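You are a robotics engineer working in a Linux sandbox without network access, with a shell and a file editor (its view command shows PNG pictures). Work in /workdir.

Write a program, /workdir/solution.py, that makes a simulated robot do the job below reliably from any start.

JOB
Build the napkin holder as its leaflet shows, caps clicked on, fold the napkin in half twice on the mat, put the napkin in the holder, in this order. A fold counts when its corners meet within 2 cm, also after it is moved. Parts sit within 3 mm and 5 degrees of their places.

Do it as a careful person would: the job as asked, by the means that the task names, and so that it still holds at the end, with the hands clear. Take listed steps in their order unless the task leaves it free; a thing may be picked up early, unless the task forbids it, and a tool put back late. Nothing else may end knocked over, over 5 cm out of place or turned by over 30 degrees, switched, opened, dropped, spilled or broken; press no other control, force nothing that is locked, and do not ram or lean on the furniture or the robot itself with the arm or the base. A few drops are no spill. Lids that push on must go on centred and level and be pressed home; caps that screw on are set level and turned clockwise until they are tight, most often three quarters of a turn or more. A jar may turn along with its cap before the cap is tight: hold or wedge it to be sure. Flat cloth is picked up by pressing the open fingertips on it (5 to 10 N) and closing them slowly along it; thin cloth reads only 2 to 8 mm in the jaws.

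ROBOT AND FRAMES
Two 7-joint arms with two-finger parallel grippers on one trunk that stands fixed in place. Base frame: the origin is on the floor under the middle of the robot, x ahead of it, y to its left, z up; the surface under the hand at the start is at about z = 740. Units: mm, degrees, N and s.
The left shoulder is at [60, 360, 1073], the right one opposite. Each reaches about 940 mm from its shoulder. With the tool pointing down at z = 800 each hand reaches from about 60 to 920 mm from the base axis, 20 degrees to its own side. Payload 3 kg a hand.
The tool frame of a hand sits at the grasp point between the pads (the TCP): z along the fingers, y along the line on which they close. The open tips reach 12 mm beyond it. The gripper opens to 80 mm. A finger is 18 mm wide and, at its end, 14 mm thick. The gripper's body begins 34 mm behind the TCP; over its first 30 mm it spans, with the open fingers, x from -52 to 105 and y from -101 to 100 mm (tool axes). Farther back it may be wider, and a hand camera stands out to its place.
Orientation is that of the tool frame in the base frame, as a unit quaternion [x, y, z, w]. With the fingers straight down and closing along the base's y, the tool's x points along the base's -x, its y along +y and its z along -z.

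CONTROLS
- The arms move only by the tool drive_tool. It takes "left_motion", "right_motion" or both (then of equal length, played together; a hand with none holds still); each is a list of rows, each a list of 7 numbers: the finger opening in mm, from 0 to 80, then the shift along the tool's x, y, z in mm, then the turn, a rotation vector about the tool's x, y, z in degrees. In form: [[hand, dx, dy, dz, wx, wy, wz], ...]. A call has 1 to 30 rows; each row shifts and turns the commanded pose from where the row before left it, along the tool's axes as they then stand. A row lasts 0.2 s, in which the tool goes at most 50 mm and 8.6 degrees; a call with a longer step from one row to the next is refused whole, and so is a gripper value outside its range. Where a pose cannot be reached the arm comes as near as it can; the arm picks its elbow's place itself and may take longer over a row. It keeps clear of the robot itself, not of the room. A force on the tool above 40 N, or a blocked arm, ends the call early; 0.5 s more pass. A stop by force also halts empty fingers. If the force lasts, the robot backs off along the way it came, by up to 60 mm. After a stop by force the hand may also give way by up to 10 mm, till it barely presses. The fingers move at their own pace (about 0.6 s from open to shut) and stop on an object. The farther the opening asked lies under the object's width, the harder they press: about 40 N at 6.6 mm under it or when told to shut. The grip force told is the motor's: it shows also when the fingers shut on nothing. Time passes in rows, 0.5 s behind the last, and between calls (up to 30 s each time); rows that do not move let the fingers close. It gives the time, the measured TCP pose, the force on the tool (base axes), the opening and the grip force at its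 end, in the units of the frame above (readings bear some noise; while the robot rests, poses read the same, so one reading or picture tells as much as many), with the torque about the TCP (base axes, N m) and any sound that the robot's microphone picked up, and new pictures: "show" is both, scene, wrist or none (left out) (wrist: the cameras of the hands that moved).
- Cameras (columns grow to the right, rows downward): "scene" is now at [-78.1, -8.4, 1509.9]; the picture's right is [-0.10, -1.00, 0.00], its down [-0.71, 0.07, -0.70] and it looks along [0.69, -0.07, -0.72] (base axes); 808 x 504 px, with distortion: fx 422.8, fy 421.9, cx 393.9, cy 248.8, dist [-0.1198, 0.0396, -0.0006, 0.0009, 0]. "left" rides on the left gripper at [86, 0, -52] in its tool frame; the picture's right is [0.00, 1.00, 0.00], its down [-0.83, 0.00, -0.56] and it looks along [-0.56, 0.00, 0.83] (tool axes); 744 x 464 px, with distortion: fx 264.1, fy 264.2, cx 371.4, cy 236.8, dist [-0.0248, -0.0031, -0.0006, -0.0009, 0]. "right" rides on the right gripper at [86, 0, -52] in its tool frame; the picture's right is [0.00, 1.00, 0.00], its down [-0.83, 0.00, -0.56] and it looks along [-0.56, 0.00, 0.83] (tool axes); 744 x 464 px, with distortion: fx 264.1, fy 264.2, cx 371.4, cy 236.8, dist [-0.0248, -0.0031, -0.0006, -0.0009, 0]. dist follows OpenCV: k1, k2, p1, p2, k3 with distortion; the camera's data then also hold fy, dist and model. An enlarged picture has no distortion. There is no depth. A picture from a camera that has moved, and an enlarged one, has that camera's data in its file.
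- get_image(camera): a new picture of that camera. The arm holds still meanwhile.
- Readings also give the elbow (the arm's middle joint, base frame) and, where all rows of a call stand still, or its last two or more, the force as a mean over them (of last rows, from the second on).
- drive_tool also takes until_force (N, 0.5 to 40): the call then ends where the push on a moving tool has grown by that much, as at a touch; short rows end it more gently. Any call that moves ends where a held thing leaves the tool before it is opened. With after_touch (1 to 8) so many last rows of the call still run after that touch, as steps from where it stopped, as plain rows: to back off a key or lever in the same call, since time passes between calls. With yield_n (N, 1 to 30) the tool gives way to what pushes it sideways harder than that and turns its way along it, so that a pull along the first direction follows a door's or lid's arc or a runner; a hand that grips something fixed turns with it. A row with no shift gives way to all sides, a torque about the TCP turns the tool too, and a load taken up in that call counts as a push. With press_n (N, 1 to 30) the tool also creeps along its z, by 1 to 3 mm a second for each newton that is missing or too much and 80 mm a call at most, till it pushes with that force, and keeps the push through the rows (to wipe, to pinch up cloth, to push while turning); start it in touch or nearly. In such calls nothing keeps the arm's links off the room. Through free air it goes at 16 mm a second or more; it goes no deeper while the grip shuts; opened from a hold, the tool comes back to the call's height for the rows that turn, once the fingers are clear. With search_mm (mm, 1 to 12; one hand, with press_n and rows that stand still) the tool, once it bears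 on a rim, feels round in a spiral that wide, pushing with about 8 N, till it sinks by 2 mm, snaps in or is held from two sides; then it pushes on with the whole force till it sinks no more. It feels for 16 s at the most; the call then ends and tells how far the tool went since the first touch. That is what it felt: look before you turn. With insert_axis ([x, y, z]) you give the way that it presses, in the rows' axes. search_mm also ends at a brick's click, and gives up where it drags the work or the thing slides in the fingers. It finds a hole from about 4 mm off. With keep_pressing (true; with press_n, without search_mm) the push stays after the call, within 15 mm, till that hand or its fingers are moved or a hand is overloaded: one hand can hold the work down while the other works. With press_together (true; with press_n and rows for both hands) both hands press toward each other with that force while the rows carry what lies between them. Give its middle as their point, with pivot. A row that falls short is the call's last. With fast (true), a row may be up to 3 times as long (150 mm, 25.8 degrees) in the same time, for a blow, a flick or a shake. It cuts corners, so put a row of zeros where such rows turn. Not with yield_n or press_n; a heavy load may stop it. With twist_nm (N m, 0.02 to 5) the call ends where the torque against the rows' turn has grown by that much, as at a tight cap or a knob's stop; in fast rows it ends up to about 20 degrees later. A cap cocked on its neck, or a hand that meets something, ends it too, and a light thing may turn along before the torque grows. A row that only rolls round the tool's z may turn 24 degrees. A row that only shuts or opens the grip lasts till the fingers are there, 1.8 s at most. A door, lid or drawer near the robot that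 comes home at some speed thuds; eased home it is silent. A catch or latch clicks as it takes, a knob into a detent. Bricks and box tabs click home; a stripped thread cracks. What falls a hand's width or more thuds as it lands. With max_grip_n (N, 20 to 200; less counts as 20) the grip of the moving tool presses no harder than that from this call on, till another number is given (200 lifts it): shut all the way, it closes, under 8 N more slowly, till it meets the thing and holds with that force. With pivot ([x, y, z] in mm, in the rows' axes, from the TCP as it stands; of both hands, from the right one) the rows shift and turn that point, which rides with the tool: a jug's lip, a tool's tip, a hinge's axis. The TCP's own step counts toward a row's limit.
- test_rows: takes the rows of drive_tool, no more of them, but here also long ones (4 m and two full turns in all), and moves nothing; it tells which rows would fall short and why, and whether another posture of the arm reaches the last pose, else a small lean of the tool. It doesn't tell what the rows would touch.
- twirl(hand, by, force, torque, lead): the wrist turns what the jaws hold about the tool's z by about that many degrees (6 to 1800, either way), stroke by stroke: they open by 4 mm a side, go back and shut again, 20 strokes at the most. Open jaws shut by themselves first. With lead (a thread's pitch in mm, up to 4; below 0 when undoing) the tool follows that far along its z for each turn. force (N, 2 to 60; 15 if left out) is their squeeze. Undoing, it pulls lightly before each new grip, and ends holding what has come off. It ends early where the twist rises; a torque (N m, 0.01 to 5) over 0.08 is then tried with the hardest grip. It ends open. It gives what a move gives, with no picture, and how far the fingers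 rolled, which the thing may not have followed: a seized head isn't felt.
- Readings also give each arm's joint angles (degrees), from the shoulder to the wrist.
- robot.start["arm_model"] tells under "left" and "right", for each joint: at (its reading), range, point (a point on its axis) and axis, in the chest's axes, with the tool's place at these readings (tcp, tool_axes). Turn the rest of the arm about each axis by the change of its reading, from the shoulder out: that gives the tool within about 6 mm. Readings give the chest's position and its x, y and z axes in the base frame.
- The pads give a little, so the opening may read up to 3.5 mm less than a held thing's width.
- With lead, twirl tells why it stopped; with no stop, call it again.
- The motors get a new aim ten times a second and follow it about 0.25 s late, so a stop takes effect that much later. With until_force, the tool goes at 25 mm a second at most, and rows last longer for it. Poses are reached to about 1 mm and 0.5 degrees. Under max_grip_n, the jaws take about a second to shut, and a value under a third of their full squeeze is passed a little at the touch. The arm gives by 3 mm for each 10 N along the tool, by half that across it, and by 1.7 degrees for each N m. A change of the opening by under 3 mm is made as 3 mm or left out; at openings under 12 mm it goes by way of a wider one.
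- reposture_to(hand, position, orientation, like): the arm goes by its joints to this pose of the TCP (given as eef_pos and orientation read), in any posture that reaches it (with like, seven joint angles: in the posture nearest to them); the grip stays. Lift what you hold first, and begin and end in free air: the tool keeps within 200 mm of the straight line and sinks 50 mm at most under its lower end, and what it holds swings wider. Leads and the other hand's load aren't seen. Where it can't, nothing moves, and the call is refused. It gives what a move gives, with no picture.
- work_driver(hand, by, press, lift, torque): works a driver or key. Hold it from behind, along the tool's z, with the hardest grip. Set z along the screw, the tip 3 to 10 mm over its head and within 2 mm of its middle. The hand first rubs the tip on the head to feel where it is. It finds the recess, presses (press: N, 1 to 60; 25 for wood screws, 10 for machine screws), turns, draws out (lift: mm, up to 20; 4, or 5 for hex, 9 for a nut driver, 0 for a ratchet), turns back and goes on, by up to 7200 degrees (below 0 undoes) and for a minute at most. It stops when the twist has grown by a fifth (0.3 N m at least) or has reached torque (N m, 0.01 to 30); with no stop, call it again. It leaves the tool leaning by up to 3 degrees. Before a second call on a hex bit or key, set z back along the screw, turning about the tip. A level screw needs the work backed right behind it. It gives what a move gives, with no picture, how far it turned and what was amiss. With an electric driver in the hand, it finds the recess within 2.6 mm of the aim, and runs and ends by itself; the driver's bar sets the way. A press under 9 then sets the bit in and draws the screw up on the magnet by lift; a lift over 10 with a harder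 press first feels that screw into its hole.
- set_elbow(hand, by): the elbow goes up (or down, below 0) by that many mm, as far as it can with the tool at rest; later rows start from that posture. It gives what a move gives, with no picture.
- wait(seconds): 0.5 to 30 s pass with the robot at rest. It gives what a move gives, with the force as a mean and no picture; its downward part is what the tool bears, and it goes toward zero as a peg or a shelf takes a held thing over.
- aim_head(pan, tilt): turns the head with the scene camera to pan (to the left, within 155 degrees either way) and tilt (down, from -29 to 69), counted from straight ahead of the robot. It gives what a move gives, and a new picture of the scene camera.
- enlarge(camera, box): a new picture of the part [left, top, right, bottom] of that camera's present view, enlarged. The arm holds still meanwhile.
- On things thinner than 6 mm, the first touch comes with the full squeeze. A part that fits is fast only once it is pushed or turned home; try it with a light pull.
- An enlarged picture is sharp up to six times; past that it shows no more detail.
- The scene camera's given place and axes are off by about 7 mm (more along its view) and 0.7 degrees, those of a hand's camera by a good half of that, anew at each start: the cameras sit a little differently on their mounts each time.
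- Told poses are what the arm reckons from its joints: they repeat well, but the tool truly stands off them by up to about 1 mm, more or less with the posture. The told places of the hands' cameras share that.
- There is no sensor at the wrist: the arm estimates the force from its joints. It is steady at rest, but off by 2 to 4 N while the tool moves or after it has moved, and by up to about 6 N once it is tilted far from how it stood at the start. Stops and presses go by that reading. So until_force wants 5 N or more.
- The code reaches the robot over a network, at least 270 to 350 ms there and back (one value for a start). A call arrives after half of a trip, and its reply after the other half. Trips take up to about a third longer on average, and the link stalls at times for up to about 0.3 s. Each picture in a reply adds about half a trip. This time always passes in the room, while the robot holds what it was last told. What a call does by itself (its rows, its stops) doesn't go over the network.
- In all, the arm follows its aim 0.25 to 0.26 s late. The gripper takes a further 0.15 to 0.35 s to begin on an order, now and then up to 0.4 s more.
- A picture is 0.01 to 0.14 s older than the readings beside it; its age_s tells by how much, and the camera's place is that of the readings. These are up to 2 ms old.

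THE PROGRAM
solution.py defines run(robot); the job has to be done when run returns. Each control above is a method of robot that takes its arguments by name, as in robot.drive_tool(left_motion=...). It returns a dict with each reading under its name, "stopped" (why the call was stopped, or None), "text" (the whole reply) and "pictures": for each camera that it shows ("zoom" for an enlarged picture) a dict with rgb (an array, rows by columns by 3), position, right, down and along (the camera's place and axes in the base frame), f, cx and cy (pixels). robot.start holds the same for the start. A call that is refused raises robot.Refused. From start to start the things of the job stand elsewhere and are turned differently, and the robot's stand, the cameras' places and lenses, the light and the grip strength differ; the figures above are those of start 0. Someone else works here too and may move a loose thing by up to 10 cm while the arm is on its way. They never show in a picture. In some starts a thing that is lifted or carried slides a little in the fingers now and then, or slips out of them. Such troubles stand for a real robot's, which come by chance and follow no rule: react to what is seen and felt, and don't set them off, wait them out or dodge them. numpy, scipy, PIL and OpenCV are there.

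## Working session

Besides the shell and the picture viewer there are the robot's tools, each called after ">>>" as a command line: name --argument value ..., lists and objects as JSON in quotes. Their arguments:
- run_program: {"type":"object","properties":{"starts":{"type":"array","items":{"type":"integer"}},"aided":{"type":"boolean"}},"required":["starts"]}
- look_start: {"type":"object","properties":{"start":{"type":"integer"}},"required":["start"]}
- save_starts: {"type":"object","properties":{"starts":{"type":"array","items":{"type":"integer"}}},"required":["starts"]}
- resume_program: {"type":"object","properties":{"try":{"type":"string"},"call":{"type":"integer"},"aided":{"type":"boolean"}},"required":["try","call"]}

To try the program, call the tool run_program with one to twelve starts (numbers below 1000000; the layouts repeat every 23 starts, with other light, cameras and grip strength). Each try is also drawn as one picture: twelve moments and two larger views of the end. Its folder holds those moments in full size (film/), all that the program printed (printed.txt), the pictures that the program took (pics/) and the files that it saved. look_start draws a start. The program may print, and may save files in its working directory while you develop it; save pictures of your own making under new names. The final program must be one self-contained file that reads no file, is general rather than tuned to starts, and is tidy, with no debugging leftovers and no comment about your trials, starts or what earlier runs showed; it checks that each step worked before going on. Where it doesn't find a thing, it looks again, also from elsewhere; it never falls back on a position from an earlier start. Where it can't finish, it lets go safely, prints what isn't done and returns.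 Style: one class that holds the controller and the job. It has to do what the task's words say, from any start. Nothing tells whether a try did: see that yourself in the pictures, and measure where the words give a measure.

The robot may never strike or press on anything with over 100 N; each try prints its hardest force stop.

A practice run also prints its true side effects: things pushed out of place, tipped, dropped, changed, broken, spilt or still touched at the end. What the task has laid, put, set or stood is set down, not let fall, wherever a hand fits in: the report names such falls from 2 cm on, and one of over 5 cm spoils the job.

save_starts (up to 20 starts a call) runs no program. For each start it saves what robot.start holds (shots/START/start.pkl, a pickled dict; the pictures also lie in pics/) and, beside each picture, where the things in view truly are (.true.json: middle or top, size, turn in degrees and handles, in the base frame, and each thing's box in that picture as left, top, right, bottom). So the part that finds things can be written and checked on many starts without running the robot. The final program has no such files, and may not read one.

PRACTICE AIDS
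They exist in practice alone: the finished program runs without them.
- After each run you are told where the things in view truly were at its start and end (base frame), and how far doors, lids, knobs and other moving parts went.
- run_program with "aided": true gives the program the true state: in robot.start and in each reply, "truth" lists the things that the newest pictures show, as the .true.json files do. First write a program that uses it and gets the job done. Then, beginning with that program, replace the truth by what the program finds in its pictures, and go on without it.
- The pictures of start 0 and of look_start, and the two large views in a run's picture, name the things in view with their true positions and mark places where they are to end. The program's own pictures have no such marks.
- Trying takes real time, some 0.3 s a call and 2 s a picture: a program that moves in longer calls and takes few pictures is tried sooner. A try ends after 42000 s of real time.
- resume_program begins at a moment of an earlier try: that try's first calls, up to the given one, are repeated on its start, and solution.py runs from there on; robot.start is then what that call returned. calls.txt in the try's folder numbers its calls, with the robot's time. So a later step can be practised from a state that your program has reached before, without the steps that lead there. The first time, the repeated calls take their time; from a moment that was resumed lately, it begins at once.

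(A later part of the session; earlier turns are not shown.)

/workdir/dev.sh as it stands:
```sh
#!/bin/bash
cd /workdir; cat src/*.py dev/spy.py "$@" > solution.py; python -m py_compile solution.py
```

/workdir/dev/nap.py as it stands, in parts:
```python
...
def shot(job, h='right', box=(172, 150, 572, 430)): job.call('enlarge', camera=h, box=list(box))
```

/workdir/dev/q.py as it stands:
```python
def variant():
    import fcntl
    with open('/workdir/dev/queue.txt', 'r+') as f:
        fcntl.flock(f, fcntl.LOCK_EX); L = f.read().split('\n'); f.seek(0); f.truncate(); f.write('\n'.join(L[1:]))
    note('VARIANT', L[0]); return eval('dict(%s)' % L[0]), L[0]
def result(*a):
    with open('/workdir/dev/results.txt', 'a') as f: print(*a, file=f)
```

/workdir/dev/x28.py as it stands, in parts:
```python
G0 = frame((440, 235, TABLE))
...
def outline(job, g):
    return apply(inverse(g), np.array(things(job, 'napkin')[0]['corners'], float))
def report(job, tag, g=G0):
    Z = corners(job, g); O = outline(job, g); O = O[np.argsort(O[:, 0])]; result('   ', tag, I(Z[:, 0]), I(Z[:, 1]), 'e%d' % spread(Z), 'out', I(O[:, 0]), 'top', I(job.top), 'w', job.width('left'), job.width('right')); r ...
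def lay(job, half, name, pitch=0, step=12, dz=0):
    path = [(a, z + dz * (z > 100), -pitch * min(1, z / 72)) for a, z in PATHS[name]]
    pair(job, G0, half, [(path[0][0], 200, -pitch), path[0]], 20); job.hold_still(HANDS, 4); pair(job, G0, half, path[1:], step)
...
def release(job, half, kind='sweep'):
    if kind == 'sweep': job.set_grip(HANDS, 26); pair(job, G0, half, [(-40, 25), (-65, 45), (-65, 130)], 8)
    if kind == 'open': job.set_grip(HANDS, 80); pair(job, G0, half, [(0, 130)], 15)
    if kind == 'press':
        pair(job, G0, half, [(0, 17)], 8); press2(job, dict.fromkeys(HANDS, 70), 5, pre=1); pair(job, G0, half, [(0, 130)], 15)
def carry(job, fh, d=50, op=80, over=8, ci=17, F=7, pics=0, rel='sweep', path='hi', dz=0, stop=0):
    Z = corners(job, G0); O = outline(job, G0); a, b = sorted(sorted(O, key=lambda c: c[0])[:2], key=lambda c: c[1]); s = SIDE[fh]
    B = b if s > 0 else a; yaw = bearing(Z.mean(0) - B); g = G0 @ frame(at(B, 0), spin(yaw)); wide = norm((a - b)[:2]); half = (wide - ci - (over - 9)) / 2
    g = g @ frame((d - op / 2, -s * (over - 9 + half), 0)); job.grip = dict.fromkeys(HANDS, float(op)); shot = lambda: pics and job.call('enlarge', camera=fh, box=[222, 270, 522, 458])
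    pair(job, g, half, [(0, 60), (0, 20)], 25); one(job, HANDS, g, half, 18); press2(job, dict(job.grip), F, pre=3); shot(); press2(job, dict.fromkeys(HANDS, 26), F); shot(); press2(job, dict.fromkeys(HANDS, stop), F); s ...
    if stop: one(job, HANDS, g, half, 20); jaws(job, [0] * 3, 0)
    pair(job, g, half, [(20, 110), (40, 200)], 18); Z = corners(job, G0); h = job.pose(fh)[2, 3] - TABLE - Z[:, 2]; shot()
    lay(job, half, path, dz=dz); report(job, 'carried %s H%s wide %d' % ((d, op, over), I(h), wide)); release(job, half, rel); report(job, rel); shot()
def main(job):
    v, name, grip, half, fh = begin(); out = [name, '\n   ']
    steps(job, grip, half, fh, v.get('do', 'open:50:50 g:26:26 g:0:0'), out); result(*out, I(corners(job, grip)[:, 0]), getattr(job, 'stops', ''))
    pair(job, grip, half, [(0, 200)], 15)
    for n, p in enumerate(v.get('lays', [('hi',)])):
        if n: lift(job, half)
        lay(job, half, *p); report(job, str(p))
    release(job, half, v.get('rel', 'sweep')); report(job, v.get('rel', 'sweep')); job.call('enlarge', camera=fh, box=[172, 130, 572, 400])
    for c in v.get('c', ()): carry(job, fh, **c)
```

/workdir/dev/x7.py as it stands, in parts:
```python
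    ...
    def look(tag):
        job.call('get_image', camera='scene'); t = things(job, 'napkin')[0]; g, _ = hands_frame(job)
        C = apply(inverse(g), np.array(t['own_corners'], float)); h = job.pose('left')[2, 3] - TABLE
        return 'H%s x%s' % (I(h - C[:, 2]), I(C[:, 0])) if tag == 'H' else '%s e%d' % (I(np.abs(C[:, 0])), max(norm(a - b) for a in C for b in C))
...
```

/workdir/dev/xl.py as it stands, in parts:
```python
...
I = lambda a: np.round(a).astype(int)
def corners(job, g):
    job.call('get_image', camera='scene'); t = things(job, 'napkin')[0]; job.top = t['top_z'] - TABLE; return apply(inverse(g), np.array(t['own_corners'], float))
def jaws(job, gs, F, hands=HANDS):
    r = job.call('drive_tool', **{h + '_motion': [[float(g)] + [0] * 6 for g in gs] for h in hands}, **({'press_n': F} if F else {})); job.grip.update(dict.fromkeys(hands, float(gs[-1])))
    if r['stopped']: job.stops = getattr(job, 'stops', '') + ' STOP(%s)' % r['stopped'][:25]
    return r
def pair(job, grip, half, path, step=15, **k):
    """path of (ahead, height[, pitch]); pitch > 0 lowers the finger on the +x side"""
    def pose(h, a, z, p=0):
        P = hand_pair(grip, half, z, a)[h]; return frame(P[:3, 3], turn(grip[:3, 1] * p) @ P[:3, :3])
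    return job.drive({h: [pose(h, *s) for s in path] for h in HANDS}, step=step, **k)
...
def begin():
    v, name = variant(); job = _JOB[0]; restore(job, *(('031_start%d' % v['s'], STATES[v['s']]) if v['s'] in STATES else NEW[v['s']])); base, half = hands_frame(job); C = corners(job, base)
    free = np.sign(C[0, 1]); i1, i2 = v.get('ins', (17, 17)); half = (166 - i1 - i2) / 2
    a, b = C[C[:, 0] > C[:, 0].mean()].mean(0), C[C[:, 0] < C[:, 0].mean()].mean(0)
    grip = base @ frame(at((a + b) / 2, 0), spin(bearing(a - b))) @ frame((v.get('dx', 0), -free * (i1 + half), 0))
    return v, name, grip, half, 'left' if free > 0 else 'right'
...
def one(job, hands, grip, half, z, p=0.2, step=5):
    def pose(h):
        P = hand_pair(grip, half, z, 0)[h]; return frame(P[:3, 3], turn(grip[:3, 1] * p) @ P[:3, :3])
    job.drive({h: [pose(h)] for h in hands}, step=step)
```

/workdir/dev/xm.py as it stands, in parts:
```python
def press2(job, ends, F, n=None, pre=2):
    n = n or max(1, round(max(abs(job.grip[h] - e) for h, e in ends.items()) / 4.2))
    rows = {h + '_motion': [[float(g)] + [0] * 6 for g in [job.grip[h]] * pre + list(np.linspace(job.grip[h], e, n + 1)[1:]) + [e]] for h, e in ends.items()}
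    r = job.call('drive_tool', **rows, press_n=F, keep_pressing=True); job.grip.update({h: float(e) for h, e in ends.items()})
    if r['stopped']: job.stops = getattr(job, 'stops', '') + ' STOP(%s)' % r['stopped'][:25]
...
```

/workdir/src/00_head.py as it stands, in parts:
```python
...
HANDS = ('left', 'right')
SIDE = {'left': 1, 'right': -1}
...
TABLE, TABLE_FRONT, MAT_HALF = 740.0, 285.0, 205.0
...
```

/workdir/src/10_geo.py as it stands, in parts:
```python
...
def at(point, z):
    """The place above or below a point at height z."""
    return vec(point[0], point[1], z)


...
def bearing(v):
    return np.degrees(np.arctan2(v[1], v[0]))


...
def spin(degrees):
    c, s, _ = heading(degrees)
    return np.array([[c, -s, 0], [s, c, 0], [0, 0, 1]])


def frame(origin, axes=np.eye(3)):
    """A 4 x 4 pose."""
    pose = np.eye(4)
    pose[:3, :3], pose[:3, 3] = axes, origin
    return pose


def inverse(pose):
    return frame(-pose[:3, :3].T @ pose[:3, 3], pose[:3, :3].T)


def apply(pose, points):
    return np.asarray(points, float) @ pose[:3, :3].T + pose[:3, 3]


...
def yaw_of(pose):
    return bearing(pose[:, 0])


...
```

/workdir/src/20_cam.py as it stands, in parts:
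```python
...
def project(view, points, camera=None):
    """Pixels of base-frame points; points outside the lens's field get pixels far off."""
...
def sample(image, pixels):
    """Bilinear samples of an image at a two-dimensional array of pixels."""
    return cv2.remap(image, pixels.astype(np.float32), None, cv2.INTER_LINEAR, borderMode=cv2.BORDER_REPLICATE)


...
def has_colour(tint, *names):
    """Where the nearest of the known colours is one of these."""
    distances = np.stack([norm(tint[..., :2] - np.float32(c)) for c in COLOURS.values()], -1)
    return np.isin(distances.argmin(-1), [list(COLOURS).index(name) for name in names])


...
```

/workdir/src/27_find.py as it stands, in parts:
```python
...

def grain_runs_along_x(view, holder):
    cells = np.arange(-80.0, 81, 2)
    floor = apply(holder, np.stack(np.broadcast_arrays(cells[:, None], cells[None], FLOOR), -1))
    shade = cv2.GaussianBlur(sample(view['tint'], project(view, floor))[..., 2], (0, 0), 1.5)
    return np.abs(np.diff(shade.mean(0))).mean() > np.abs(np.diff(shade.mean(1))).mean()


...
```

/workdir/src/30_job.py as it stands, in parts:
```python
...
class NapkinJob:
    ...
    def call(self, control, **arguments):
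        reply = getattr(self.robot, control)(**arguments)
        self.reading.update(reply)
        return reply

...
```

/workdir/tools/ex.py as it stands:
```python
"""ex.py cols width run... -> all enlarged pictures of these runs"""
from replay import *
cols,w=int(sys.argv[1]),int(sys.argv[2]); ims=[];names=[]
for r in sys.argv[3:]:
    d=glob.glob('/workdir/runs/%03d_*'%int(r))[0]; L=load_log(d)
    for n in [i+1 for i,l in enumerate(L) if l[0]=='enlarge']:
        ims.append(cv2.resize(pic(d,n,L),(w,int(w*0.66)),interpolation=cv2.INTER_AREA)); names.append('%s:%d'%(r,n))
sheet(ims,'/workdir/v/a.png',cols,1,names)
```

>>> resume_program --try "031_start68" --call 65 --aided true

```text
start 68: the program ran to its end; ended at 259 s after 46 calls; force stops 0; side effects: plaid napkin is still touched; picture: runs/136_start68/film.png
truly, at the start (base frame, mm): holder middle [552.0, 14.0, 768.0], turned -90.0 degrees; snowflake panel middle [624.0, -185.0, 764.0], turned 7.0 degrees; lettered panel middle [628.0, -221.0, 764.0], turned 7.0 degrees; snowflake panel middle [632.0, -257.0, 764.0], turned 7.0 degrees; lettered panel middle [637.0, -292.0, 764.0], turned 7.0 degrees; snow cap middle [754.0, 8.0, 750.0], turned -136.0 degrees; snow cap middle [736.0, -58.0, 750.0], turned 61.0 degrees; snow cap middle [788.0, -141.0, 750.0], turned -112.0 degrees; snow cap middle [807.0, -232.0, 750.0], turned 27.0 degrees; napkin middle [719.0, 405.0, 741.0], its own corners [[491.0, 471.0, 741.0], [652.0, 180.0, 741.0], [943.0, 346.0, 741.0], [791.0, 623.0, 741.0]], 98% lying open; mat top [710.0, 360.0, 740.0], turned 90.0 degrees; holder top [552.0, 14.0, 748.0], turned 90.0 degrees; panel rest middle [630.0, -239.0, 748.0], turned -83.0 degrees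; long snowflake arm middle [585.0, -372.0, 746.0], turned -3.0 degrees; long snowflake arm middle [585.0, -438.0, 746.0], turned 1.0 degrees; long snowflake arm middle [735.0, -372.0, 746.0], turned 3.0 degrees
truly, at the end (base frame, mm): holder middle [552.0, 14.0, 768.0], turned -90.0 degrees; snowflake panel middle [624.0, -185.0, 764.0], turned 7.0 degrees; lettered panel middle [628.0, -221.0, 764.0], turned 7.0 degrees; snowflake panel middle [632.0, -257.0, 764.0], turned 7.0 degrees; lettered panel middle [637.0, -292.0, 764.0], turned 7.0 degrees; snow cap middle [754.0, 8.0, 750.0], turned -136.0 degrees; snow cap middle [736.0, -58.0, 750.0], turned 61.0 degrees; snow cap middle [788.0, -141.0, 750.0], turned -112.0 degrees; napkin middle [518.0, 262.0, 747.0], its own corners [[631.0, 290.0, 750.0], [582.0, 286.0, 742.0], [587.0, 167.0, 741.0], [588.0, 166.0, 742.0]], 27% lying open; mat top [710.0, 360.0, 740.0], turned 90.0 degrees; holder top [552.0, 14.0, 748.0], turned 90.0 degrees; panel rest middle [630.0, -239.0, 748.0], turned -83.0 degrees
calls 46 time 258
```

>>> resume_program --try "031_start70" --call 65 --aided true

```text
start 70: the program ran to its end; ended at 260 s after 46 calls; force stops 0; side effects: plaid napkin is still touched; picture: runs/137_start70/film.png
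truly, at the start (base frame, mm): holder middle [623.0, 5.0, 768.0], turned -85.0 degrees; snowflake panel middle [591.0, -191.0, 764.0], turned -7.0 degrees; lettered panel middle [587.0, -227.0, 764.0], turned -7.0 degrees; snowflake panel middle [582.0, -263.0, 764.0], turned -7.0 degrees; lettered panel middle [578.0, -299.0, 764.0], turned -7.0 degrees; snow cap middle [791.0, -140.0, 750.0], turned -171.0 degrees; snow cap middle [801.0, 12.0, 750.0], turned -178.0 degrees; snow cap middle [788.0, -36.0, 750.0], turned -100.0 degrees; snow cap middle [792.0, -245.0, 750.0], turned 100.0 degrees; napkin middle [692.0, 365.0, 741.0], its own corners [[490.0, 489.0, 741.0], [567.0, 164.0, 741.0], [893.0, 248.0, 741.0], [818.0, 558.0, 741.0]], 98% lying open; mat top [710.0, 360.0, 740.0], turned 90.0 degrees; holder top [623.0, 5.0, 748.0], turned 95.0 degrees; panel rest middle [584.0, -245.0, 748.0], turned -97.0 degrees; long snowflake arm middle [585.0, -372.0, 746.0], turned -3.0 degrees; long snowflake arm middle [585.0, -438.0, 746.0], turned 1.0 degrees; long snowflake arm middle [735.0, -372.0, 746.0], turned 3.0 degrees
truly, at the end (base frame, mm): holder middle [623.0, 5.0, 768.0], turned -85.0 degrees; snowflake panel middle [591.0, -191.0, 764.0], turned -7.0 degrees; lettered panel middle [587.0, -227.0, 764.0], turned -7.0 degrees; snowflake panel middle [582.0, -263.0, 764.0], turned -7.0 degrees; lettered panel middle [578.0, -299.0, 764.0], turned -7.0 degrees; snow cap middle [801.0, 12.0, 750.0], turned -178.0 degrees; snow cap middle [788.0, -36.0, 750.0], turned -100.0 degrees; snow cap middle [792.0, -245.0, 750.0], turned 100.0 degrees; napkin middle [517.0, 256.0, 747.0], its own corners [[623.0, 285.0, 741.0], [577.0, 276.0, 741.0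], [582.0, 156.0, 741.0], [587.0, 162.0, 741.0]], 26% lying open; mat top [710.0, 360.0, 740.0], turned 90.0 degrees; holder top [623.0, 5.0, 748.0], turned 95.0 degrees; panel rest middle [584.0, -245.0, 748.0], turned -97.0 degrees
calls 46 time 260
```

>>> resume_program --try "031_start89" --call 72 --aided true

```text
start 89: the program ran to its end; ended at 279 s after 46 calls; force stops 0; side effects: plaid napkin is still touched; picture: runs/138_start89/film.png
truly, at the start (base frame, mm): holder middle [583.0, -13.0, 768.0], turned -89.0 degrees; snowflake panel middle [632.0, -189.0, 764.0], turned -1.0 degrees; lettered panel middle [632.0, -225.0, 764.0], turned -1.0 degrees; snowflake panel middle [631.0, -261.0, 764.0], turned -1.0 degrees; lettered panel middle [631.0, -297.0, 764.0], turned -1.0 degrees; snow cap middle [798.0, -160.0, 750.0], turned -34.0 degrees; snow cap middle [748.0, 88.0, 750.0], turned -34.0 degrees; snow cap middle [804.0, -2.0, 750.0], turned -66.0 degrees; snow cap middle [756.0, -130.0, 750.0], turned -89.0 degrees; napkin middle [740.0, 377.0, 741.0], its own corners [[532.0, 490.0, 741.0], [624.0, 170.0, 741.0], [946.0, 269.0, 741.0], [857.0, 575.0, 741.0]], 98% lying open; mat top [710.0, 360.0, 740.0], turned 90.0 degrees; holder top [583.0, -13.0, 748.0], turned 91.0 degrees; panel rest middle [632.0, -243.0, 748.0], turned -91.0 degrees; long snowflake arm middle [585.0, -372.0, 746.0], turned -3.0 degrees; long snowflake arm middle [735.0, -372.0, 746.0], turned 3.0 degrees; long snowflake arm middle [585.0, -438.0, 746.0], turned 1.0 degrees
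truly, at the end (base frame, mm): holder middle [583.0, -13.0, 768.0], turned -89.0 degrees; snowflake panel middle [632.0, -189.0, 764.0], turned -1.0 degrees; snow cap middle [798.0, -160.0, 750.0], turned -34.0 degrees; snow cap middle [748.0, 88.0, 750.0], turned -34.0 degrees; snow cap middle [804.0, -2.0, 750.0], turned -66.0 degrees; snow cap middle [756.0, -130.0, 750.0], turned -89.0 degrees; napkin middle [513.0, 237.0, 743.0], its own corners [[593.0, 156.0, 743.0], [592.0, 156.0, 742.0], [582.0, 154.0, 741.0], [587.0, 159.0, 744.0]], 25% lying open; mat top [710.0, 360.0, 740.0], turned 90.0 degrees; holder top [583.0, -13.0, 748.0], turned 91.0 degrees; panel rest middle [632.0, -243.0, 748.0], turned -91.0 degrees
calls 46 time 279
```

>>> resume_program --try "031_start71" --call 52 --aided true

```text
start 71: the program ran to its end; ended at 233 s after 46 calls; force stops 0; side effects: plaid napkin is still touched; picture: runs/139_start71/film.png
truly, at the start (base frame, mm): holder middle [652.0, -169.0, 768.0], turned -93.0 degrees; snowflake panel middle [558.0, -382.0, 764.0], turned 32.0 degrees; lettered panel middle [577.0, -412.0, 764.0], turned 32.0 degrees; snowflake panel middle [596.0, -442.0, 764.0], turned 32.0 degrees; lettered panel middle [616.0, -473.0, 764.0], turned 32.0 degrees; snow cap middle [818.0, -60.0, 750.0], turned 67.0 degrees; snow cap middle [816.0, -185.0, 750.0], turned -79.0 degrees; snow cap middle [755.0, -360.0, 750.0], turned 159.0 degrees; snow cap middle [797.0, -477.0, 750.0], turned 21.0 degrees; napkin middle [695.0, 201.0, 741.0], its own corners [[529.0, 369.0, 741.0], [525.0, 36.0, 741.0], [861.0, 38.0, 741.0], [864.0, 357.0, 741.0]], 98% lying open; mat top [710.0, 160.0, 740.0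], turned 90.0 degrees; holder top [652.0, -169.0, 748.0], turned 87.0 degrees; panel rest middle [587.0, -427.0, 748.0], turned -58.0 degrees; long snowflake arm middle [585.0, -572.0, 746.0], turned -3.0 degrees; long snowflake arm middle [585.0, -638.0, 746.0], turned 1.0 degrees
truly, at the end (base frame, mm): holder middle [652.0, -169.0, 768.0], turned -93.0 degrees; snowflake panel middle [558.0, -382.0, 764.0], turned 32.0 degrees; lettered panel middle [577.0, -412.0, 764.0], turned 32.0 degrees; snowflake panel middle [596.0, -442.0, 764.0], turned 32.0 degrees; snow cap middle [818.0, -60.0, 750.0], turned 67.0 degrees; snow cap middle [755.0, -360.0, 750.0], turned 159.0 degrees; napkin middle [510.0, 236.0, 743.0], its own corners [[593.0, 318.0, 743.0], [578.0, 319.0, 741.0], [590.0, 316.0, 741.0], [589.0, 313.0, 742.0]], 26% lying open; mat top [710.0, 160.0, 740.0], turned 90.0 degrees; holder top [652.0, -169.0, 748.0], turned 87.0 degrees
calls 46 time 233
```

```bash
cd /workdir && cat dev/results.txt; : > dev/results.txt; cd tools; python ex.py 6 230 136 137 138 139
```

```text
s=68,ins=(3,17),do='open:50:50 g:26:26 z g:12:12 z C:18 F:18 j:3 z' 
    table -12,0 w4.0/4.7 lift -83,34 w2.5/4.0 moved -101,36 w2.5/4.0 12s -102,36 w2.5/4.0 d-3 -102,35 w2.5/4.0 d2 -102,35 w2.5/4.0 roll -103,36 w2.5/4.0 roll -102,35 w2.5/4.0 far -110,36 w2.5/4.0
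    short [145 115 143 149] [ 68  30 -72 -64] e140 out [  0   0 142 143] top 37 w 4.3 2.5
    mid [191 142 147 148] [ 55  51 -68 -69] e131 out [ -2   0 129 148] top 35 w 4.3 2.5
s=70,ins=(7,17),do='open:50:50 g:26:26 z g:12:12 z C:18 F:18 j:3 z' 
    table -8,0 w3.1/4.7 lift -55,36 w3.1/4.1 moved -87,35 w3.1/4.1 12s -86,35 w3.1/4.1 d-3 -86,35 w3.1/4.1 d2 -87,36 w3.1/4.1 roll -88,35 w3.1/4.1 roll -88,35 w3.1/4.1 far -93,35 w3.1/4.1
    short [146 117 145 149] [ 18  33 -75 -74] e111 out [  0   0 142 149] top 27 w 4.1 3.1
    mid [183 137 142 147] [ 50  41 -79 -73] e135 out [ -1  -1 141 142] top 27 w 4.1 3.1
s=89,ins=(-1,17),do='open:50:50 g:26:26 z g:12:12 z C:18 F:18 j:3 z' 
    table -1,1 w3.3/3.2 lift 0,5 w3.2/3.1 moved -1,5 w3.2/3.1 12s -1,5 w3.2/3.1 d-3 -1,5 w3.2/3.1 d2 -1,5 w3.2/3.1 roll -1,5 w3.2/3.1 roll -2,5 w3.2/3.1 far -2,6 w3.2/3.1
    short [153 149 138 145] [-80 -80 -81 -79] e15 out [ -1   2 153 154] top 25 w 3.3 4.4
    mid [153 152 142 147] [-79 -79 -81 -76] e11 out [ -1   0 151 153] top 22 w 2.8 4.0
s=71,ins=(3,17),do='open:50:50 g:26:26 z g:12:12 z C:18 F:18 j:3 z' 
    table -5,-1 w3.1/4.4 lift -2,0 w3.1/4.4 moved -4,-1 w3.1/4.4 12s -3,-1 w3.1/4.4 d-3 -2,0 w3.1/4.4 d2 -3,-1 w3.1/4.4 roll -3,0 w3.1/4.4 roll -3,-1 w3.1/4.4 far -2,0 w3.1/4.4
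    short [153 139 151 149] [83 83 79 79] e14 out [ -1   1 153 153] top 24 w 3.9 4.4
    mid [153 138 150 149] [83 84 81 78] e15 out [ -2   0 152 153] top 24 w 3.9 4.4
```

View /workdir/v/a.png

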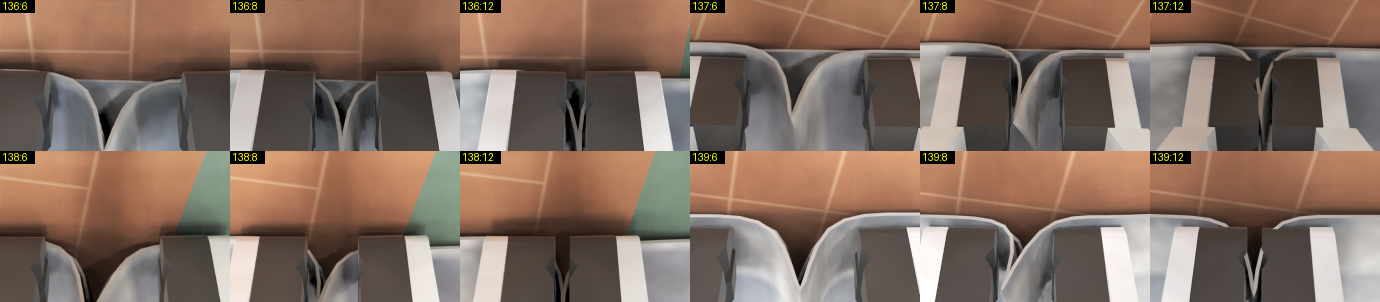

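```bash
cd /workdir && python - <<'E'
s=open('src/27_find.py').read()
s=s.replace('''def grain_runs_along_x''','''def cloth_under_tool(view, outward, aside):
    """Whether the napkin shows at each place of a grid on the table, counted from under the TCP toward the camera."""
    under = frame(at(view['tool'][:3, 3], TABLE + 1.5), spin(yaw_of(view['tool'])))
    places = apply(under, np.stack(np.broadcast_arrays(outward[:, None], aside[None], 0), -1))
    return has_colour(sample(view['tint'], project(view, places)), 'white', 'check', 'blue')


def edge_under_tool(view):
    """How far the napkin reaches from under a hovering tool toward its camera; None if no edge shows there."""
    outward = np.arange(45, -22, -0.5)
    cloth = cloth_under_tool(view, outward, np.arange(-30.0, 31, 3))
    agreement = np.cumsum(1 - 2 * cloth, axis=0) + cloth.sum(0)
    clear = (agreement.max(0) > 0.85 * len(outward)) & cloth[-4] & ~cloth[4]
    return np.median(outward[agreement.argmax(0)][clear]) - 0.25 if clear.mean() > 0.5 else None


def room_under_arch(view, edge):
    """How much of the table shows between the jaws under a raised edge of the napkin, in square mm."""
    return (~cloth_under_tool(view, np.arange(edge - 14, edge - 3, 0.5), np.arange(-10, 10, 0.5))).sum() / 4


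def grain_runs_along_x''')
open('src/27_find.py','w').write(s)
E
cat > dev/x30.py <<'E'
def at_edges(job, grip, half, fh, over, inset, op=50):
    """hover, measure both edges, return the corrected pair"""
    job.grip = dict.fromkeys(HANDS, float(op)); pair(job, grip, half, [(0, 45)], 20); E = {}
    for h in HANDS:
        view = job.look(h); e = edge_under_tool(view); p = apply(inverse(grip), view['tool'][:3, 3])[1]
        E[h] = p + SIDE[h] * ((e if e is not None else 8) - (over - 9 if h == fh else inset))
    return grip @ frame((0, (E['left'] + E['right']) / 2, 0)), (E['left'] - E['right']) / 2
def arch(job, h, e):
    return int(room_under_arch(job.look(h), e))
def main(job):
    v, name, grip, half, fh = begin(); ch = 'left' if fh == 'right' else 'right'; result(name)
    for x, over, F, inset in v['t']:
        g, hf = at_edges(job, grip @ frame((x, 0, 0)), half, fh, over, inset); Z0 = corners(job, grip)
        pair(job, g, hf, [(0, 19)], 25); one(job, HANDS, g, hf, 16); press2(job, dict(job.grip), F, pre=3); press2(job, dict.fromkeys(HANDS, 26), F)
        a = arch(job, fh, over - 9), arch(job, ch, inset); job.call('enlarge', camera=fh, box=[312, 275, 432, 355]); Z1 = corners(job, grip)
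        press2(job, dict.fromkeys(HANDS, 50), F); pair(job, g, hf, [(0, 45)], 15); Z2 = corners(job, grip)
        result('  ', (x, over, F, inset), 'half %.1f' % hf, 'arch', a, 'moved', I(Z1 - Z0)[:, :2].T.tolist(), 'left', I(Z2 - Z0)[:, :2].T.tolist())
E
./dev.sh dev/nap.py dev/q.py dev/xl.py dev/xm.py dev/x30.py; : > dev/results.txt
cat > dev/queue.txt <<'E'
s=68,ins=(0,17),t=[(0,4,7,17),(34,7,7,17),(-34,10,7,17),(67,13,7,17),(-67,10,4,17),(17,13,14,17),(-17,7,7,4),(50,16,7,4),(-50,10,12,17)]
s=70,ins=(0,17),t=[(0,13,7,17),(0,10,7,17),(34,10,7,17),(-34,7,7,17),(67,4,7,17),(-67,13,14,17),(17,7,4,17),(-17,10,7,4),(50,2,7,17)]
E
```

```text
(no output)
```

>>> resume_program --try "031_start68" --call 65 --aided true

```text
start 68: the program ran to its end; ended at 347 s after 136 calls; force stops 0; side effects: none; picture: runs/140_start68/film.png
truly, at the start (base frame, mm): holder middle [552.0, 14.0, 768.0], turned -90.0 degrees; snowflake panel middle [624.0, -185.0, 764.0], turned 7.0 degrees; lettered panel middle [628.0, -221.0, 764.0], turned 7.0 degrees; snowflake panel middle [632.0, -257.0, 764.0], turned 7.0 degrees; lettered panel middle [637.0, -292.0, 764.0], turned 7.0 degrees; snow cap middle [754.0, 8.0, 750.0], turned -136.0 degrees; snow cap middle [736.0, -58.0, 750.0], turned 61.0 degrees; snow cap middle [788.0, -141.0, 750.0], turned -112.0 degrees; snow cap middle [807.0, -232.0, 750.0], turned 27.0 degrees; napkin middle [719.0, 405.0, 741.0], its own corners [[491.0, 471.0, 741.0], [652.0, 180.0, 741.0], [943.0, 346.0, 741.0], [791.0, 623.0, 741.0]], 98% lying open; mat top [710.0, 360.0, 740.0], turned 90.0 degrees; holder top [552.0, 14.0, 748.0], turned 90.0 degrees; panel rest middle [630.0, -239.0, 748.0], turned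 -83.0 degrees; long snowflake arm middle [585.0, -372.0, 746.0], turned -3.0 degrees; long snowflake arm middle [585.0, -438.0, 746.0], turned 1.0 degrees; long snowflake arm middle [735.0, -372.0, 746.0], turned 3.0 degrees
truly, at the end (base frame, mm): holder middle [552.0, 14.0, 768.0], turned -90.0 degrees; snowflake panel middle [624.0, -185.0, 764.0], turned 7.0 degrees; lettered panel middle [628.0, -221.0, 764.0], turned 7.0 degrees; snowflake panel middle [632.0, -257.0, 764.0], turned 7.0 degrees; lettered panel middle [637.0, -292.0, 764.0], turned 7.0 degrees; napkin middle [525.0, 277.0, 742.0], its own corners [[690.0, 202.0, 741.0], [365.0, 195.0, 741.0], [366.0, 193.0, 741.0], [685.0, 202.0, 742.0]], 50% lying open; mat top [710.0, 360.0, 740.0], turned 90.0 degrees; holder top [552.0, 14.0, 748.0], turned 90.0 degrees
calls 136 time 347
```

>>> resume_program --try "031_start70" --call 65 --aided true

```text
start 70: the program ran to its end; ended at 359 s after 136 calls; force stops 0; side effects: none; picture: runs/141_start70/film.png
truly, at the start (base frame, mm): holder middle [623.0, 5.0, 768.0], turned -85.0 degrees; snowflake panel middle [591.0, -191.0, 764.0], turned -7.0 degrees; lettered panel middle [587.0, -227.0, 764.0], turned -7.0 degrees; snowflake panel middle [582.0, -263.0, 764.0], turned -7.0 degrees; lettered panel middle [578.0, -299.0, 764.0], turned -7.0 degrees; snow cap middle [791.0, -140.0, 750.0], turned -171.0 degrees; snow cap middle [801.0, 12.0, 750.0], turned -178.0 degrees; snow cap middle [788.0, -36.0, 750.0], turned -100.0 degrees; snow cap middle [792.0, -245.0, 750.0], turned 100.0 degrees; napkin middle [692.0, 365.0, 741.0], its own corners [[490.0, 489.0, 741.0], [567.0, 164.0, 741.0],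 [893.0, 248.0, 741.0], [818.0, 558.0, 741.0]], 98% lying open; mat top [710.0, 360.0, 740.0], turned 90.0 degrees; holder top [623.0, 5.0, 748.0], turned 95.0 degrees; panel rest middle [584.0, -245.0, 748.0], turned -97.0 degrees; long snowflake arm middle [585.0, -372.0, 746.0], turned -3.0 degrees; long snowflake arm middle [585.0, -438.0, 746.0], turned 1.0 degrees; long snowflake arm middle [735.0, -372.0, 746.0], turned 3.0 degrees
truly, at the end (base frame, mm): holder middle [623.0, 5.0, 768.0], turned -85.0 degrees; napkin middle [512.0, 272.0, 741.0], its own corners [[695.0, 270.0, 741.0], [396.0, 132.0, 741.0], [400.0, 133.0, 741.0], [690.0, 266.0, 742.0]], 50% lying open; mat top [710.0, 360.0, 740.0], turned 90.0 degrees; holder top [623.0, 5.0, 748.0], turned 95.0 degrees; napkin holder leaflet middle [948.0, -42.0, 873.0], turned -90.0 degrees
calls 136 time 358
```

```bash
cd /workdir && cat dev/results.txt; : > dev/results.txt; cd tools; python ex.py 9 150 140 141
```

```text
s=68,ins=(0,17),t=[(0,4,7,17),(34,7,7,17),(-34,10,7,17),(67,13,7,17),(-67,10,4,17),(17,13,14,17),(-17,7,7,4),(50,16,7,4),(-50,10,12,17)]
   (0, 4, 7, 17) half 77.6 arch (36, 62) moved [[-10, 12, 12, -11], [0, 0, 0, 0]] left [[1, 1, 1, 0], [0, 0, 0, 0]]
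   (34, 7, 7, 17) half 76.1 arch (27, 68) moved [[-11, 10, 11, -10], [0, 1, 1, 1]] left [[0, 0, 1, 1], [1, 0, 0, 1]]
   (-34, 10, 7, 17) half 74.8 arch (36, 72) moved [[-9, 13, 14, -9], [0, 0, 0, 0]] left [[-9, 1, 2, -9], [0, 1, 0, 0]]
   (67, 13, 7, 17) half 73.0 arch (44, 72) moved [[-8, 5, 5, -8], [0, 0, 1, 1]] left [[4, 5, 5, 4], [-1, 0, 0, 0]]
   (-67, 10, 4, 17) half 74.6 arch (44, 118) moved [[0, 15, 14, 0], [1, -5, -4, 0]] left [[0, 1, 0, 0], [1, -1, 0, 0]]
   (17, 13, 14, 17) half 71.8 arch (21, 38) moved [[-9, 12, 12, -9], [-1, 1, 1, 1]] left [[1, 1, 1, 2], [-3, 0, 0, -1]]
   (-17, 7, 7, 4) half 82.2 arch (113, 56) moved [[-6, 10, 10, -7], [1, 1, 2, 1]] left [[-3, -2, -2, -3], [2, 2, 3, 2]]
   (50, 16, 7, 4) half 75.7 arch (1, 119) moved [[-12, 7, 8, -13], [-1, -3, -4, 1]] left [[1, 5, 6, 1], [0, -3, -4, 1]]
   (-50, 10, 12, 17) half 74.3 arch (97, 40) moved [[-2, 9, 9, -2], [4, 1, 0, 4]] left [[5, -5, -5, 5], [4, 0, 0, 4]]
s=70,ins=(0,17),t=[(0,13,7,17),(0,10,7,17),(34,10,7,17),(-34,7,7,17),(67,4,7,17),(-67,13,14,17),(17,7,4,17),(-17,10,7,4),(50,2,7,17)]
   (0, 13, 7, 17) half 73.9 arch (0, 69) moved [[-9, 10, 13, -10], [0, 1, 0, 2]] left [[1, 0, 3, 0], [0, 0, -1, 1]]
   (0, 10, 7, 17) half 74.2 arch (11, 45) moved [[-12, 14, 14, -12], [0, -2, -2, 0]] left [[0, 2, 2, 0], [1, -2, -2, 0]]
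   (34, 10, 7, 17) half 75.3 arch (0, 70) moved [[-9, 10, 10, -10], [2, 1, 2, 2]] left [[1, 0, 1, -1], [0, 1, 2, -2]]
   (-34, 7, 7, 17) half 76.4 arch (0, 47) moved [[-8, 8, 12, -6], [2, 2, -1, 3]] left [[-1, 0, 2, 1], [4, 0, -2, 5]]
   (67, 4, 7, 17) half 78.6 arch (0, 63) moved [[4, 13, 12, 2], [11, -7, -5, 8]] left [[2, 9, 8, -2], [0, -7, -4, -2]]
   (-67, 13, 14, 17) half 73.8 arch (0, 68) moved [[-4, 13, 13, -2], [-1, 1, 0, 0]] left [[-2, -1, -1, -1], [1, 0, 0, 0]]
   (17, 7, 4, 17) half 75.8 arch (16, 106) moved [[-9, 9, 9, -8], [-2, -3, -3, 1]] left [[2, -1, 0, 4], [-1, -2, -2, 1]]
   (-17, 10, 7, 4) half 80.3 arch (30, 105) moved [[-10, 12, 11, -9], [2, -1, -1, 2]] left [[1, 0, -1, 2], [5, -1, -1, 6]]
   (50, 2, 7, 17) half 78.5 arch (10, 144) moved [[3, 10, 11, 3], [14, -4, -4, 14]] left [[1, 3, 3, 2], [2, -5, -5, 2]]
```

View /workdir/v/a.png

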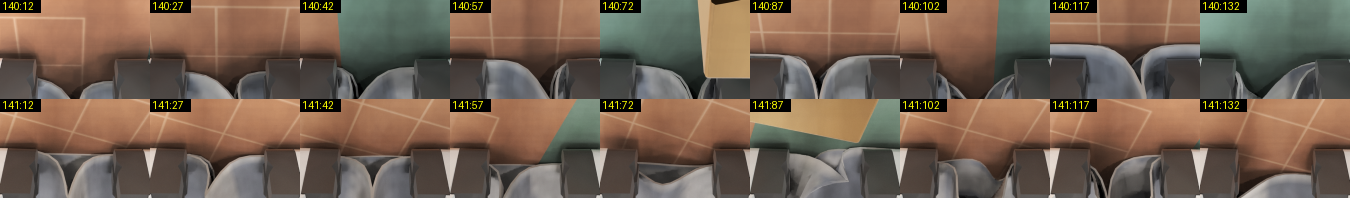

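```bash
cd /workdir && python - <<'E'
s=open('dev/x28.py').read()
a=s.index('def carry('); b=s.index('def main(')
s=s[:a]+'''def carry(job, fh, d=50, op=80, over=7, ci=17, F=7, pics=1, rel='open', path='short', dz=0, fin=3, up=2, z0=18):
    Z = corners(job, G0); O = outline(job, G0); a, b = sorted(sorted(O, key=lambda c: c[0])[:2], key=lambda c: c[1]); s = SIDE[fh]
    B = b if s > 0 else a; yaw = bearing(Z.mean(0) - B); g = G0 @ frame(at(B, 0), spin(yaw)); half = (166 - ci - (over - 9)) / 2
    g = g @ frame((d - op / 2, -s * (over - 9 + half), 0)); job.grip = dict.fromkeys(HANDS, float(op)); shot = lambda: pics and job.call('enlarge', camera=fh, box=[262, 265, 482, 410])
    pair(job, g, half, [(0, 60), (0, 22)], 25); one(job, HANDS, g, half, z0); press2(job, dict(job.grip), F, pre=3); shot(); press2(job, dict.fromkeys(HANDS, 30), F); shot(); press2(job, dict.fromkeys(HANDS, 14), F); shot()
    one(job, HANDS, g, half, z0 + up); jaws(job, [8] + [fin] * 3, 0); shot()
    pair(job, g, half, [(20, 110), (40, 200)], 18); Z = corners(job, G0); h = job.pose(fh)[2, 3] - TABLE - Z[:, 2]; shot()
    lay(job, half, path, dz=dz); report(job, 'carried %s H%s' % ((d, op, over), I(h))); release(job, half, rel); report(job, rel); job.call('enlarge', camera=fh, box=[172, 130, 572, 400])
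'''+s[b:]
s=s.replace("'open:50:50 g:26:26 g:0:0'","'open:50:50 g:26:26 g:12:12 C:18 F:18 j:3'").replace("[('hi',)])","[('short',)])").replace("; job.call('enlarge', camera=fh, box=[172, 130, 572, 400])\n    for c","\n    for c").replace("v.get('rel', 'sweep')","v.get('rel', 'open')")
open('dev/x28.py','w').write(s)
E
./dev.sh dev/nap.py dev/q.py dev/xl.py dev/xm.py dev/x28.py; : > dev/results.txt
cat > dev/queue.txt <<'E'
s=69,ins=(-2,17),c=[dict(d=38,op=60),dict(d=38,op=60)]
s=69,ins=(-2,17),c=[dict(d=55,op=80),dict(d=55,op=80,rel='sweep')]
s=69,ins=(-2,17),rel='sweep',c=[dict(d=45,op=70,over=18),dict(d=45,op=70,over=18,rel='sweep')]
E
```

```text
(no output)
```

>>> resume_program --try "031_start69" --call 63 --aided true

```text
start 69: the program ran to its end; ended at 264 s after 64 calls; force stops 0; side effects: none; picture: runs/142_start69/film.png
truly, at the start (base frame, mm): holder middle [559.0, -224.0, 768.0], turned -90.0 degrees; snowflake panel middle [542.0, -397.0, 764.0], turned -5.0 degrees; lettered panel middle [539.0, -433.0, 764.0], turned -5.0 degrees; snowflake panel middle [536.0, -469.0, 764.0], turned -5.0 degrees; lettered panel middle [533.0, -505.0, 764.0], turned -5.0 degrees; snow cap middle [799.0, -343.0, 750.0], turned -120.0 degrees; snow cap middle [808.0, -161.0, 750.0], turned -72.0 degrees; snow cap middle [744.0, -294.0, 750.0], turned -70.0 degrees; snow cap middle [723.0, -126.0, 750.0], turned 54.0 degrees; napkin middle [725.0, 180.0, 741.0], its own corners [[540.0, 328.0, 741.0], [576.0, -4.0, 741.0], [910.0, 40.0, 741.0], [874.0, 356.0, 741.0]], 98% lying open; mat top [710.0, 110.0, 740.0], turned 90.0 degrees; holder top [559.0, -224.0, 748.0], turned 90.0 degrees; panel rest middle [537.0, -451.0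, 748.0], turned -95.0 degrees; long snowflake arm middle [585.0, -622.0, 746.0], turned -3.0 degrees
truly, at the end (base frame, mm): holder middle [559.0, -224.0, 768.0], turned -90.0 degrees; snow cap middle [808.0, -161.0, 750.0], turned -72.0 degrees; snow cap middle [723.0, -126.0, 750.0], turned 54.0 degrees; napkin middle [500.0, 259.0, 747.0], its own corners [[589.0, 278.0, 741.0], [606.0, 240.0, 741.0], [575.0, 160.0, 741.0], [582.0, 214.0, 742.0]], 28% lying open; mat top [710.0, 110.0, 740.0], turned 90.0 degrees; holder top [559.0, -224.0, 748.0], turned 90.0 degrees; star ornament pack middle [550.0, 610.0, 778.0], turned -90.0 degrees; snowflake ornament pack middle [650.0, 610.0, 778.0], turned -84.0 degrees; penguin ornament pack middle [750.0, 610.0, 778.0], turned -87.0 degrees
calls 64 time 263
```

>>> resume_program --try "031_start69" --call 63 --aided true

```text
start 69: the program ran to its end; ended at 275 s after 64 calls; force stops 0; side effects: none; picture: runs/143_start69/film.png
truly, at the start (base frame, mm): holder middle [559.0, -224.0, 768.0], turned -90.0 degrees; snowflake panel middle [542.0, -397.0, 764.0], turned -5.0 degrees; lettered panel middle [539.0, -433.0, 764.0], turned -5.0 degrees; snowflake panel middle [536.0, -469.0, 764.0], turned -5.0 degrees; lettered panel middle [533.0, -505.0, 764.0], turned -5.0 degrees; snow cap middle [799.0, -343.0, 750.0], turned -120.0 degrees; snow cap middle [808.0, -161.0, 750.0], turned -72.0 degrees; snow cap middle [744.0, -294.0, 750.0], turned -70.0 degrees; snow cap middle [723.0, -126.0, 750.0], turned 54.0 degrees; napkin middle [725.0, 180.0, 741.0], its own corners [[540.0, 328.0, 741.0], [576.0, -4.0, 741.0], [910.0, 40.0, 741.0], [874.0, 356.0, 741.0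]], 98% lying open; mat top [710.0, 110.0, 740.0], turned 90.0 degrees; holder top [559.0, -224.0, 748.0], turned 90.0 degrees; panel rest middle [537.0, -451.0, 748.0], turned -95.0 degrees; long snowflake arm middle [585.0, -622.0, 746.0], turned -3.0 degrees
truly, at the end (base frame, mm): holder middle [559.0, -224.0, 768.0], turned -90.0 degrees; snow cap middle [808.0, -161.0, 750.0], turned -72.0 degrees; snow cap middle [723.0, -126.0, 750.0], turned 54.0 degrees; napkin middle [455.0, 232.0, 744.0], its own corners [[532.0, 157.0, 743.0], [527.0, 139.0, 742.0], [524.0, 138.0, 741.0], [526.0, 159.0, 744.0]], 27% lying open; mat top [710.0, 110.0, 740.0], turned 90.0 degrees; holder top [559.0, -224.0, 748.0], turned 90.0 degrees; snowflake ornament pack middle [650.0, 610.0, 778.0], turned -84.0 degrees
calls 64 time 274
```

>>> resume_program --try "031_start69" --call 63 --aided true

```text
start 69: the program ran to its end; ended at 277 s after 64 calls; force stops 0; side effects: none; picture: runs/144_start69/film.png
truly, at the start (base frame, mm): holder middle [559.0, -224.0, 768.0], turned -90.0 degrees; snowflake panel middle [542.0, -397.0, 764.0], turned -5.0 degrees; lettered panel middle [539.0, -433.0, 764.0], turned -5.0 degrees; snowflake panel middle [536.0, -469.0, 764.0], turned -5.0 degrees; lettered panel middle [533.0, -505.0, 764.0], turned -5.0 degrees; snow cap middle [799.0, -343.0, 750.0], turned -120.0 degrees; snow cap middle [808.0, -161.0, 750.0], turned -72.0 degrees; snow cap middle [744.0, -294.0, 750.0], turned -70.0 degrees; snow cap middle [723.0, -126.0, 750.0], turned 54.0 degrees; napkin middle [725.0, 180.0, 741.0], its own corners [[540.0, 328.0, 741.0], [576.0, -4.0, 741.0], [910.0, 40.0, 741.0], [874.0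, 356.0, 741.0]], 98% lying open; mat top [710.0, 110.0, 740.0], turned 90.0 degrees; holder top [559.0, -224.0, 748.0], turned 90.0 degrees; panel rest middle [537.0, -451.0, 748.0], turned -95.0 degrees; long snowflake arm middle [585.0, -622.0, 746.0], turned -3.0 degrees
truly, at the end (base frame, mm): holder middle [559.0, -224.0, 768.0], turned -90.0 degrees; snow cap middle [808.0, -161.0, 750.0], turned -72.0 degrees; snow cap middle [723.0, -126.0, 750.0], turned 54.0 degrees; napkin middle [482.0, 239.0, 744.0], its own corners [[574.0, 184.0, 760.0], [574.0, 166.0, 758.0], [547.0, 165.0, 741.0], [534.0, 154.0, 744.0]], 27% lying open; mat top [710.0, 110.0, 740.0], turned 90.0 degrees; holder top [559.0, -224.0, 748.0], turned 90.0 degrees; snowflake ornament pack middle [650.0, 610.0, 778.0], turned -84.0 degrees
calls 64 time 276
```

```bash
cd /workdir && cat dev/results.txt; : > dev/results.txt; cd tools; python ex.py 6 220 142 143 144
```

```text
s=69,ins=(-2,17),c=[dict(d=38,op=60),dict(d=38,op=60)] 
    [ 148 -151 -149  142]  STOP(stopped in row 4 (left ha)
    ('short',) [152 146 139 147] [-81 -82 -85 -81] e13 out [ -1  -1 152 154] top 24 w 4.5 3.9
    open [153 146 139 147] [-81 -82 -85 -81] e14 out [-13 -11 153 154] top 20 w 79.8 79.8
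    carried (38, 60, 7) H[156 148 144 142] [148 137 131 139] [-71 -82 -87 -72] e23 out [ -2   0 143 148] top 33 w 5.9 3.1
    open [148 137 131 139] [-72 -83 -87 -73] e22 out [-19 -14 144 148] top 22 w 79.8 80.1
    carried (38, 60, 7) H[15 15 15 12] [148 166 135 141] [ 43   5 -74 -20] e117 out [  0   0 105 135] top 43 w 2.8 2.2
    open [149 166 135 142] [ 43   5 -75 -21] e118 out [-30 -12 111 135] top 25 w 79.8 80.1
s=69,ins=(-2,17),c=[dict(d=55,op=80),dict(d=55,op=80,rel='sweep')] 
    [ 149 -151 -148  142] 
    ('short',) [151 143 134 147] [-80 -83 -87 -79] e18 out [ -2  -1 151 153] top 24 w 4.2 3.9
    open [152 144 135 147] [-80 -83 -87 -80] e18 out [-14  -9 152 153] top 24 w 80.1 79.8
    carried (55, 80, 7) H[129 130 132 124] [118 114 111 114] [-78 -82 -86 -76] e10 out [ -1   1 111 118] top 52 w 2.8 2.8
    open [118 114 111 115] [-82 -86 -89 -80] e10 out [-40 -28 111 127] top 25 w 80.1 80.1
    carried (55, 80, 7) H[129 126 128 124] [118 111 108 115] [-80 -97 -98 -77] e22 out [ -1   0 111 118] top 44 w 2.5 3.4
    sweep [92 87 84 86] [-78 -96 -97 -76] e21 out [-67 -55  87  89] top 28 w 26.6 26.3
s=69,ins=(-2,17),rel='sweep',c=[dict(d=45,op=70,over=18),dict(d=45,op=70,over=18,rel='sweep')] 
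    [ 148 -151 -149  142]  STOP(stopped in row 4 (left ha)
    ('short',) [153 148 141 149] [-80 -80 -84 -79] e12 out [ -2   0 153 153] top 23 w 4.5 3.6
    sweep [153 148 141 148] [-80 -80 -84 -79] e12 out [-17 -16 152 153] top 18 w 25.5 25.8
    carried (45, 70, 18) H[165 166 166 144] [150 149 115 133] [-68 -71 -73 -77] e35 out [ -1   0 143 149] top 26 w 5.6 3.4
    open [151 149 115 134] [-68 -71 -73 -76] e36 out [-20 -12 144 149] top 21 w 79.5 80.1
    carried (45, 70, 18) H[162 165 163 123] [150 149 115 114] [-54 -71 -72 -80] e44 out [ -1   1 140 149] top 39 w 5.0 3.9
    sweep [134 134 107  94] [-51 -69 -70 -81] e52 out [-39 -28 124 134] top 28 w 26.0 25.8
```

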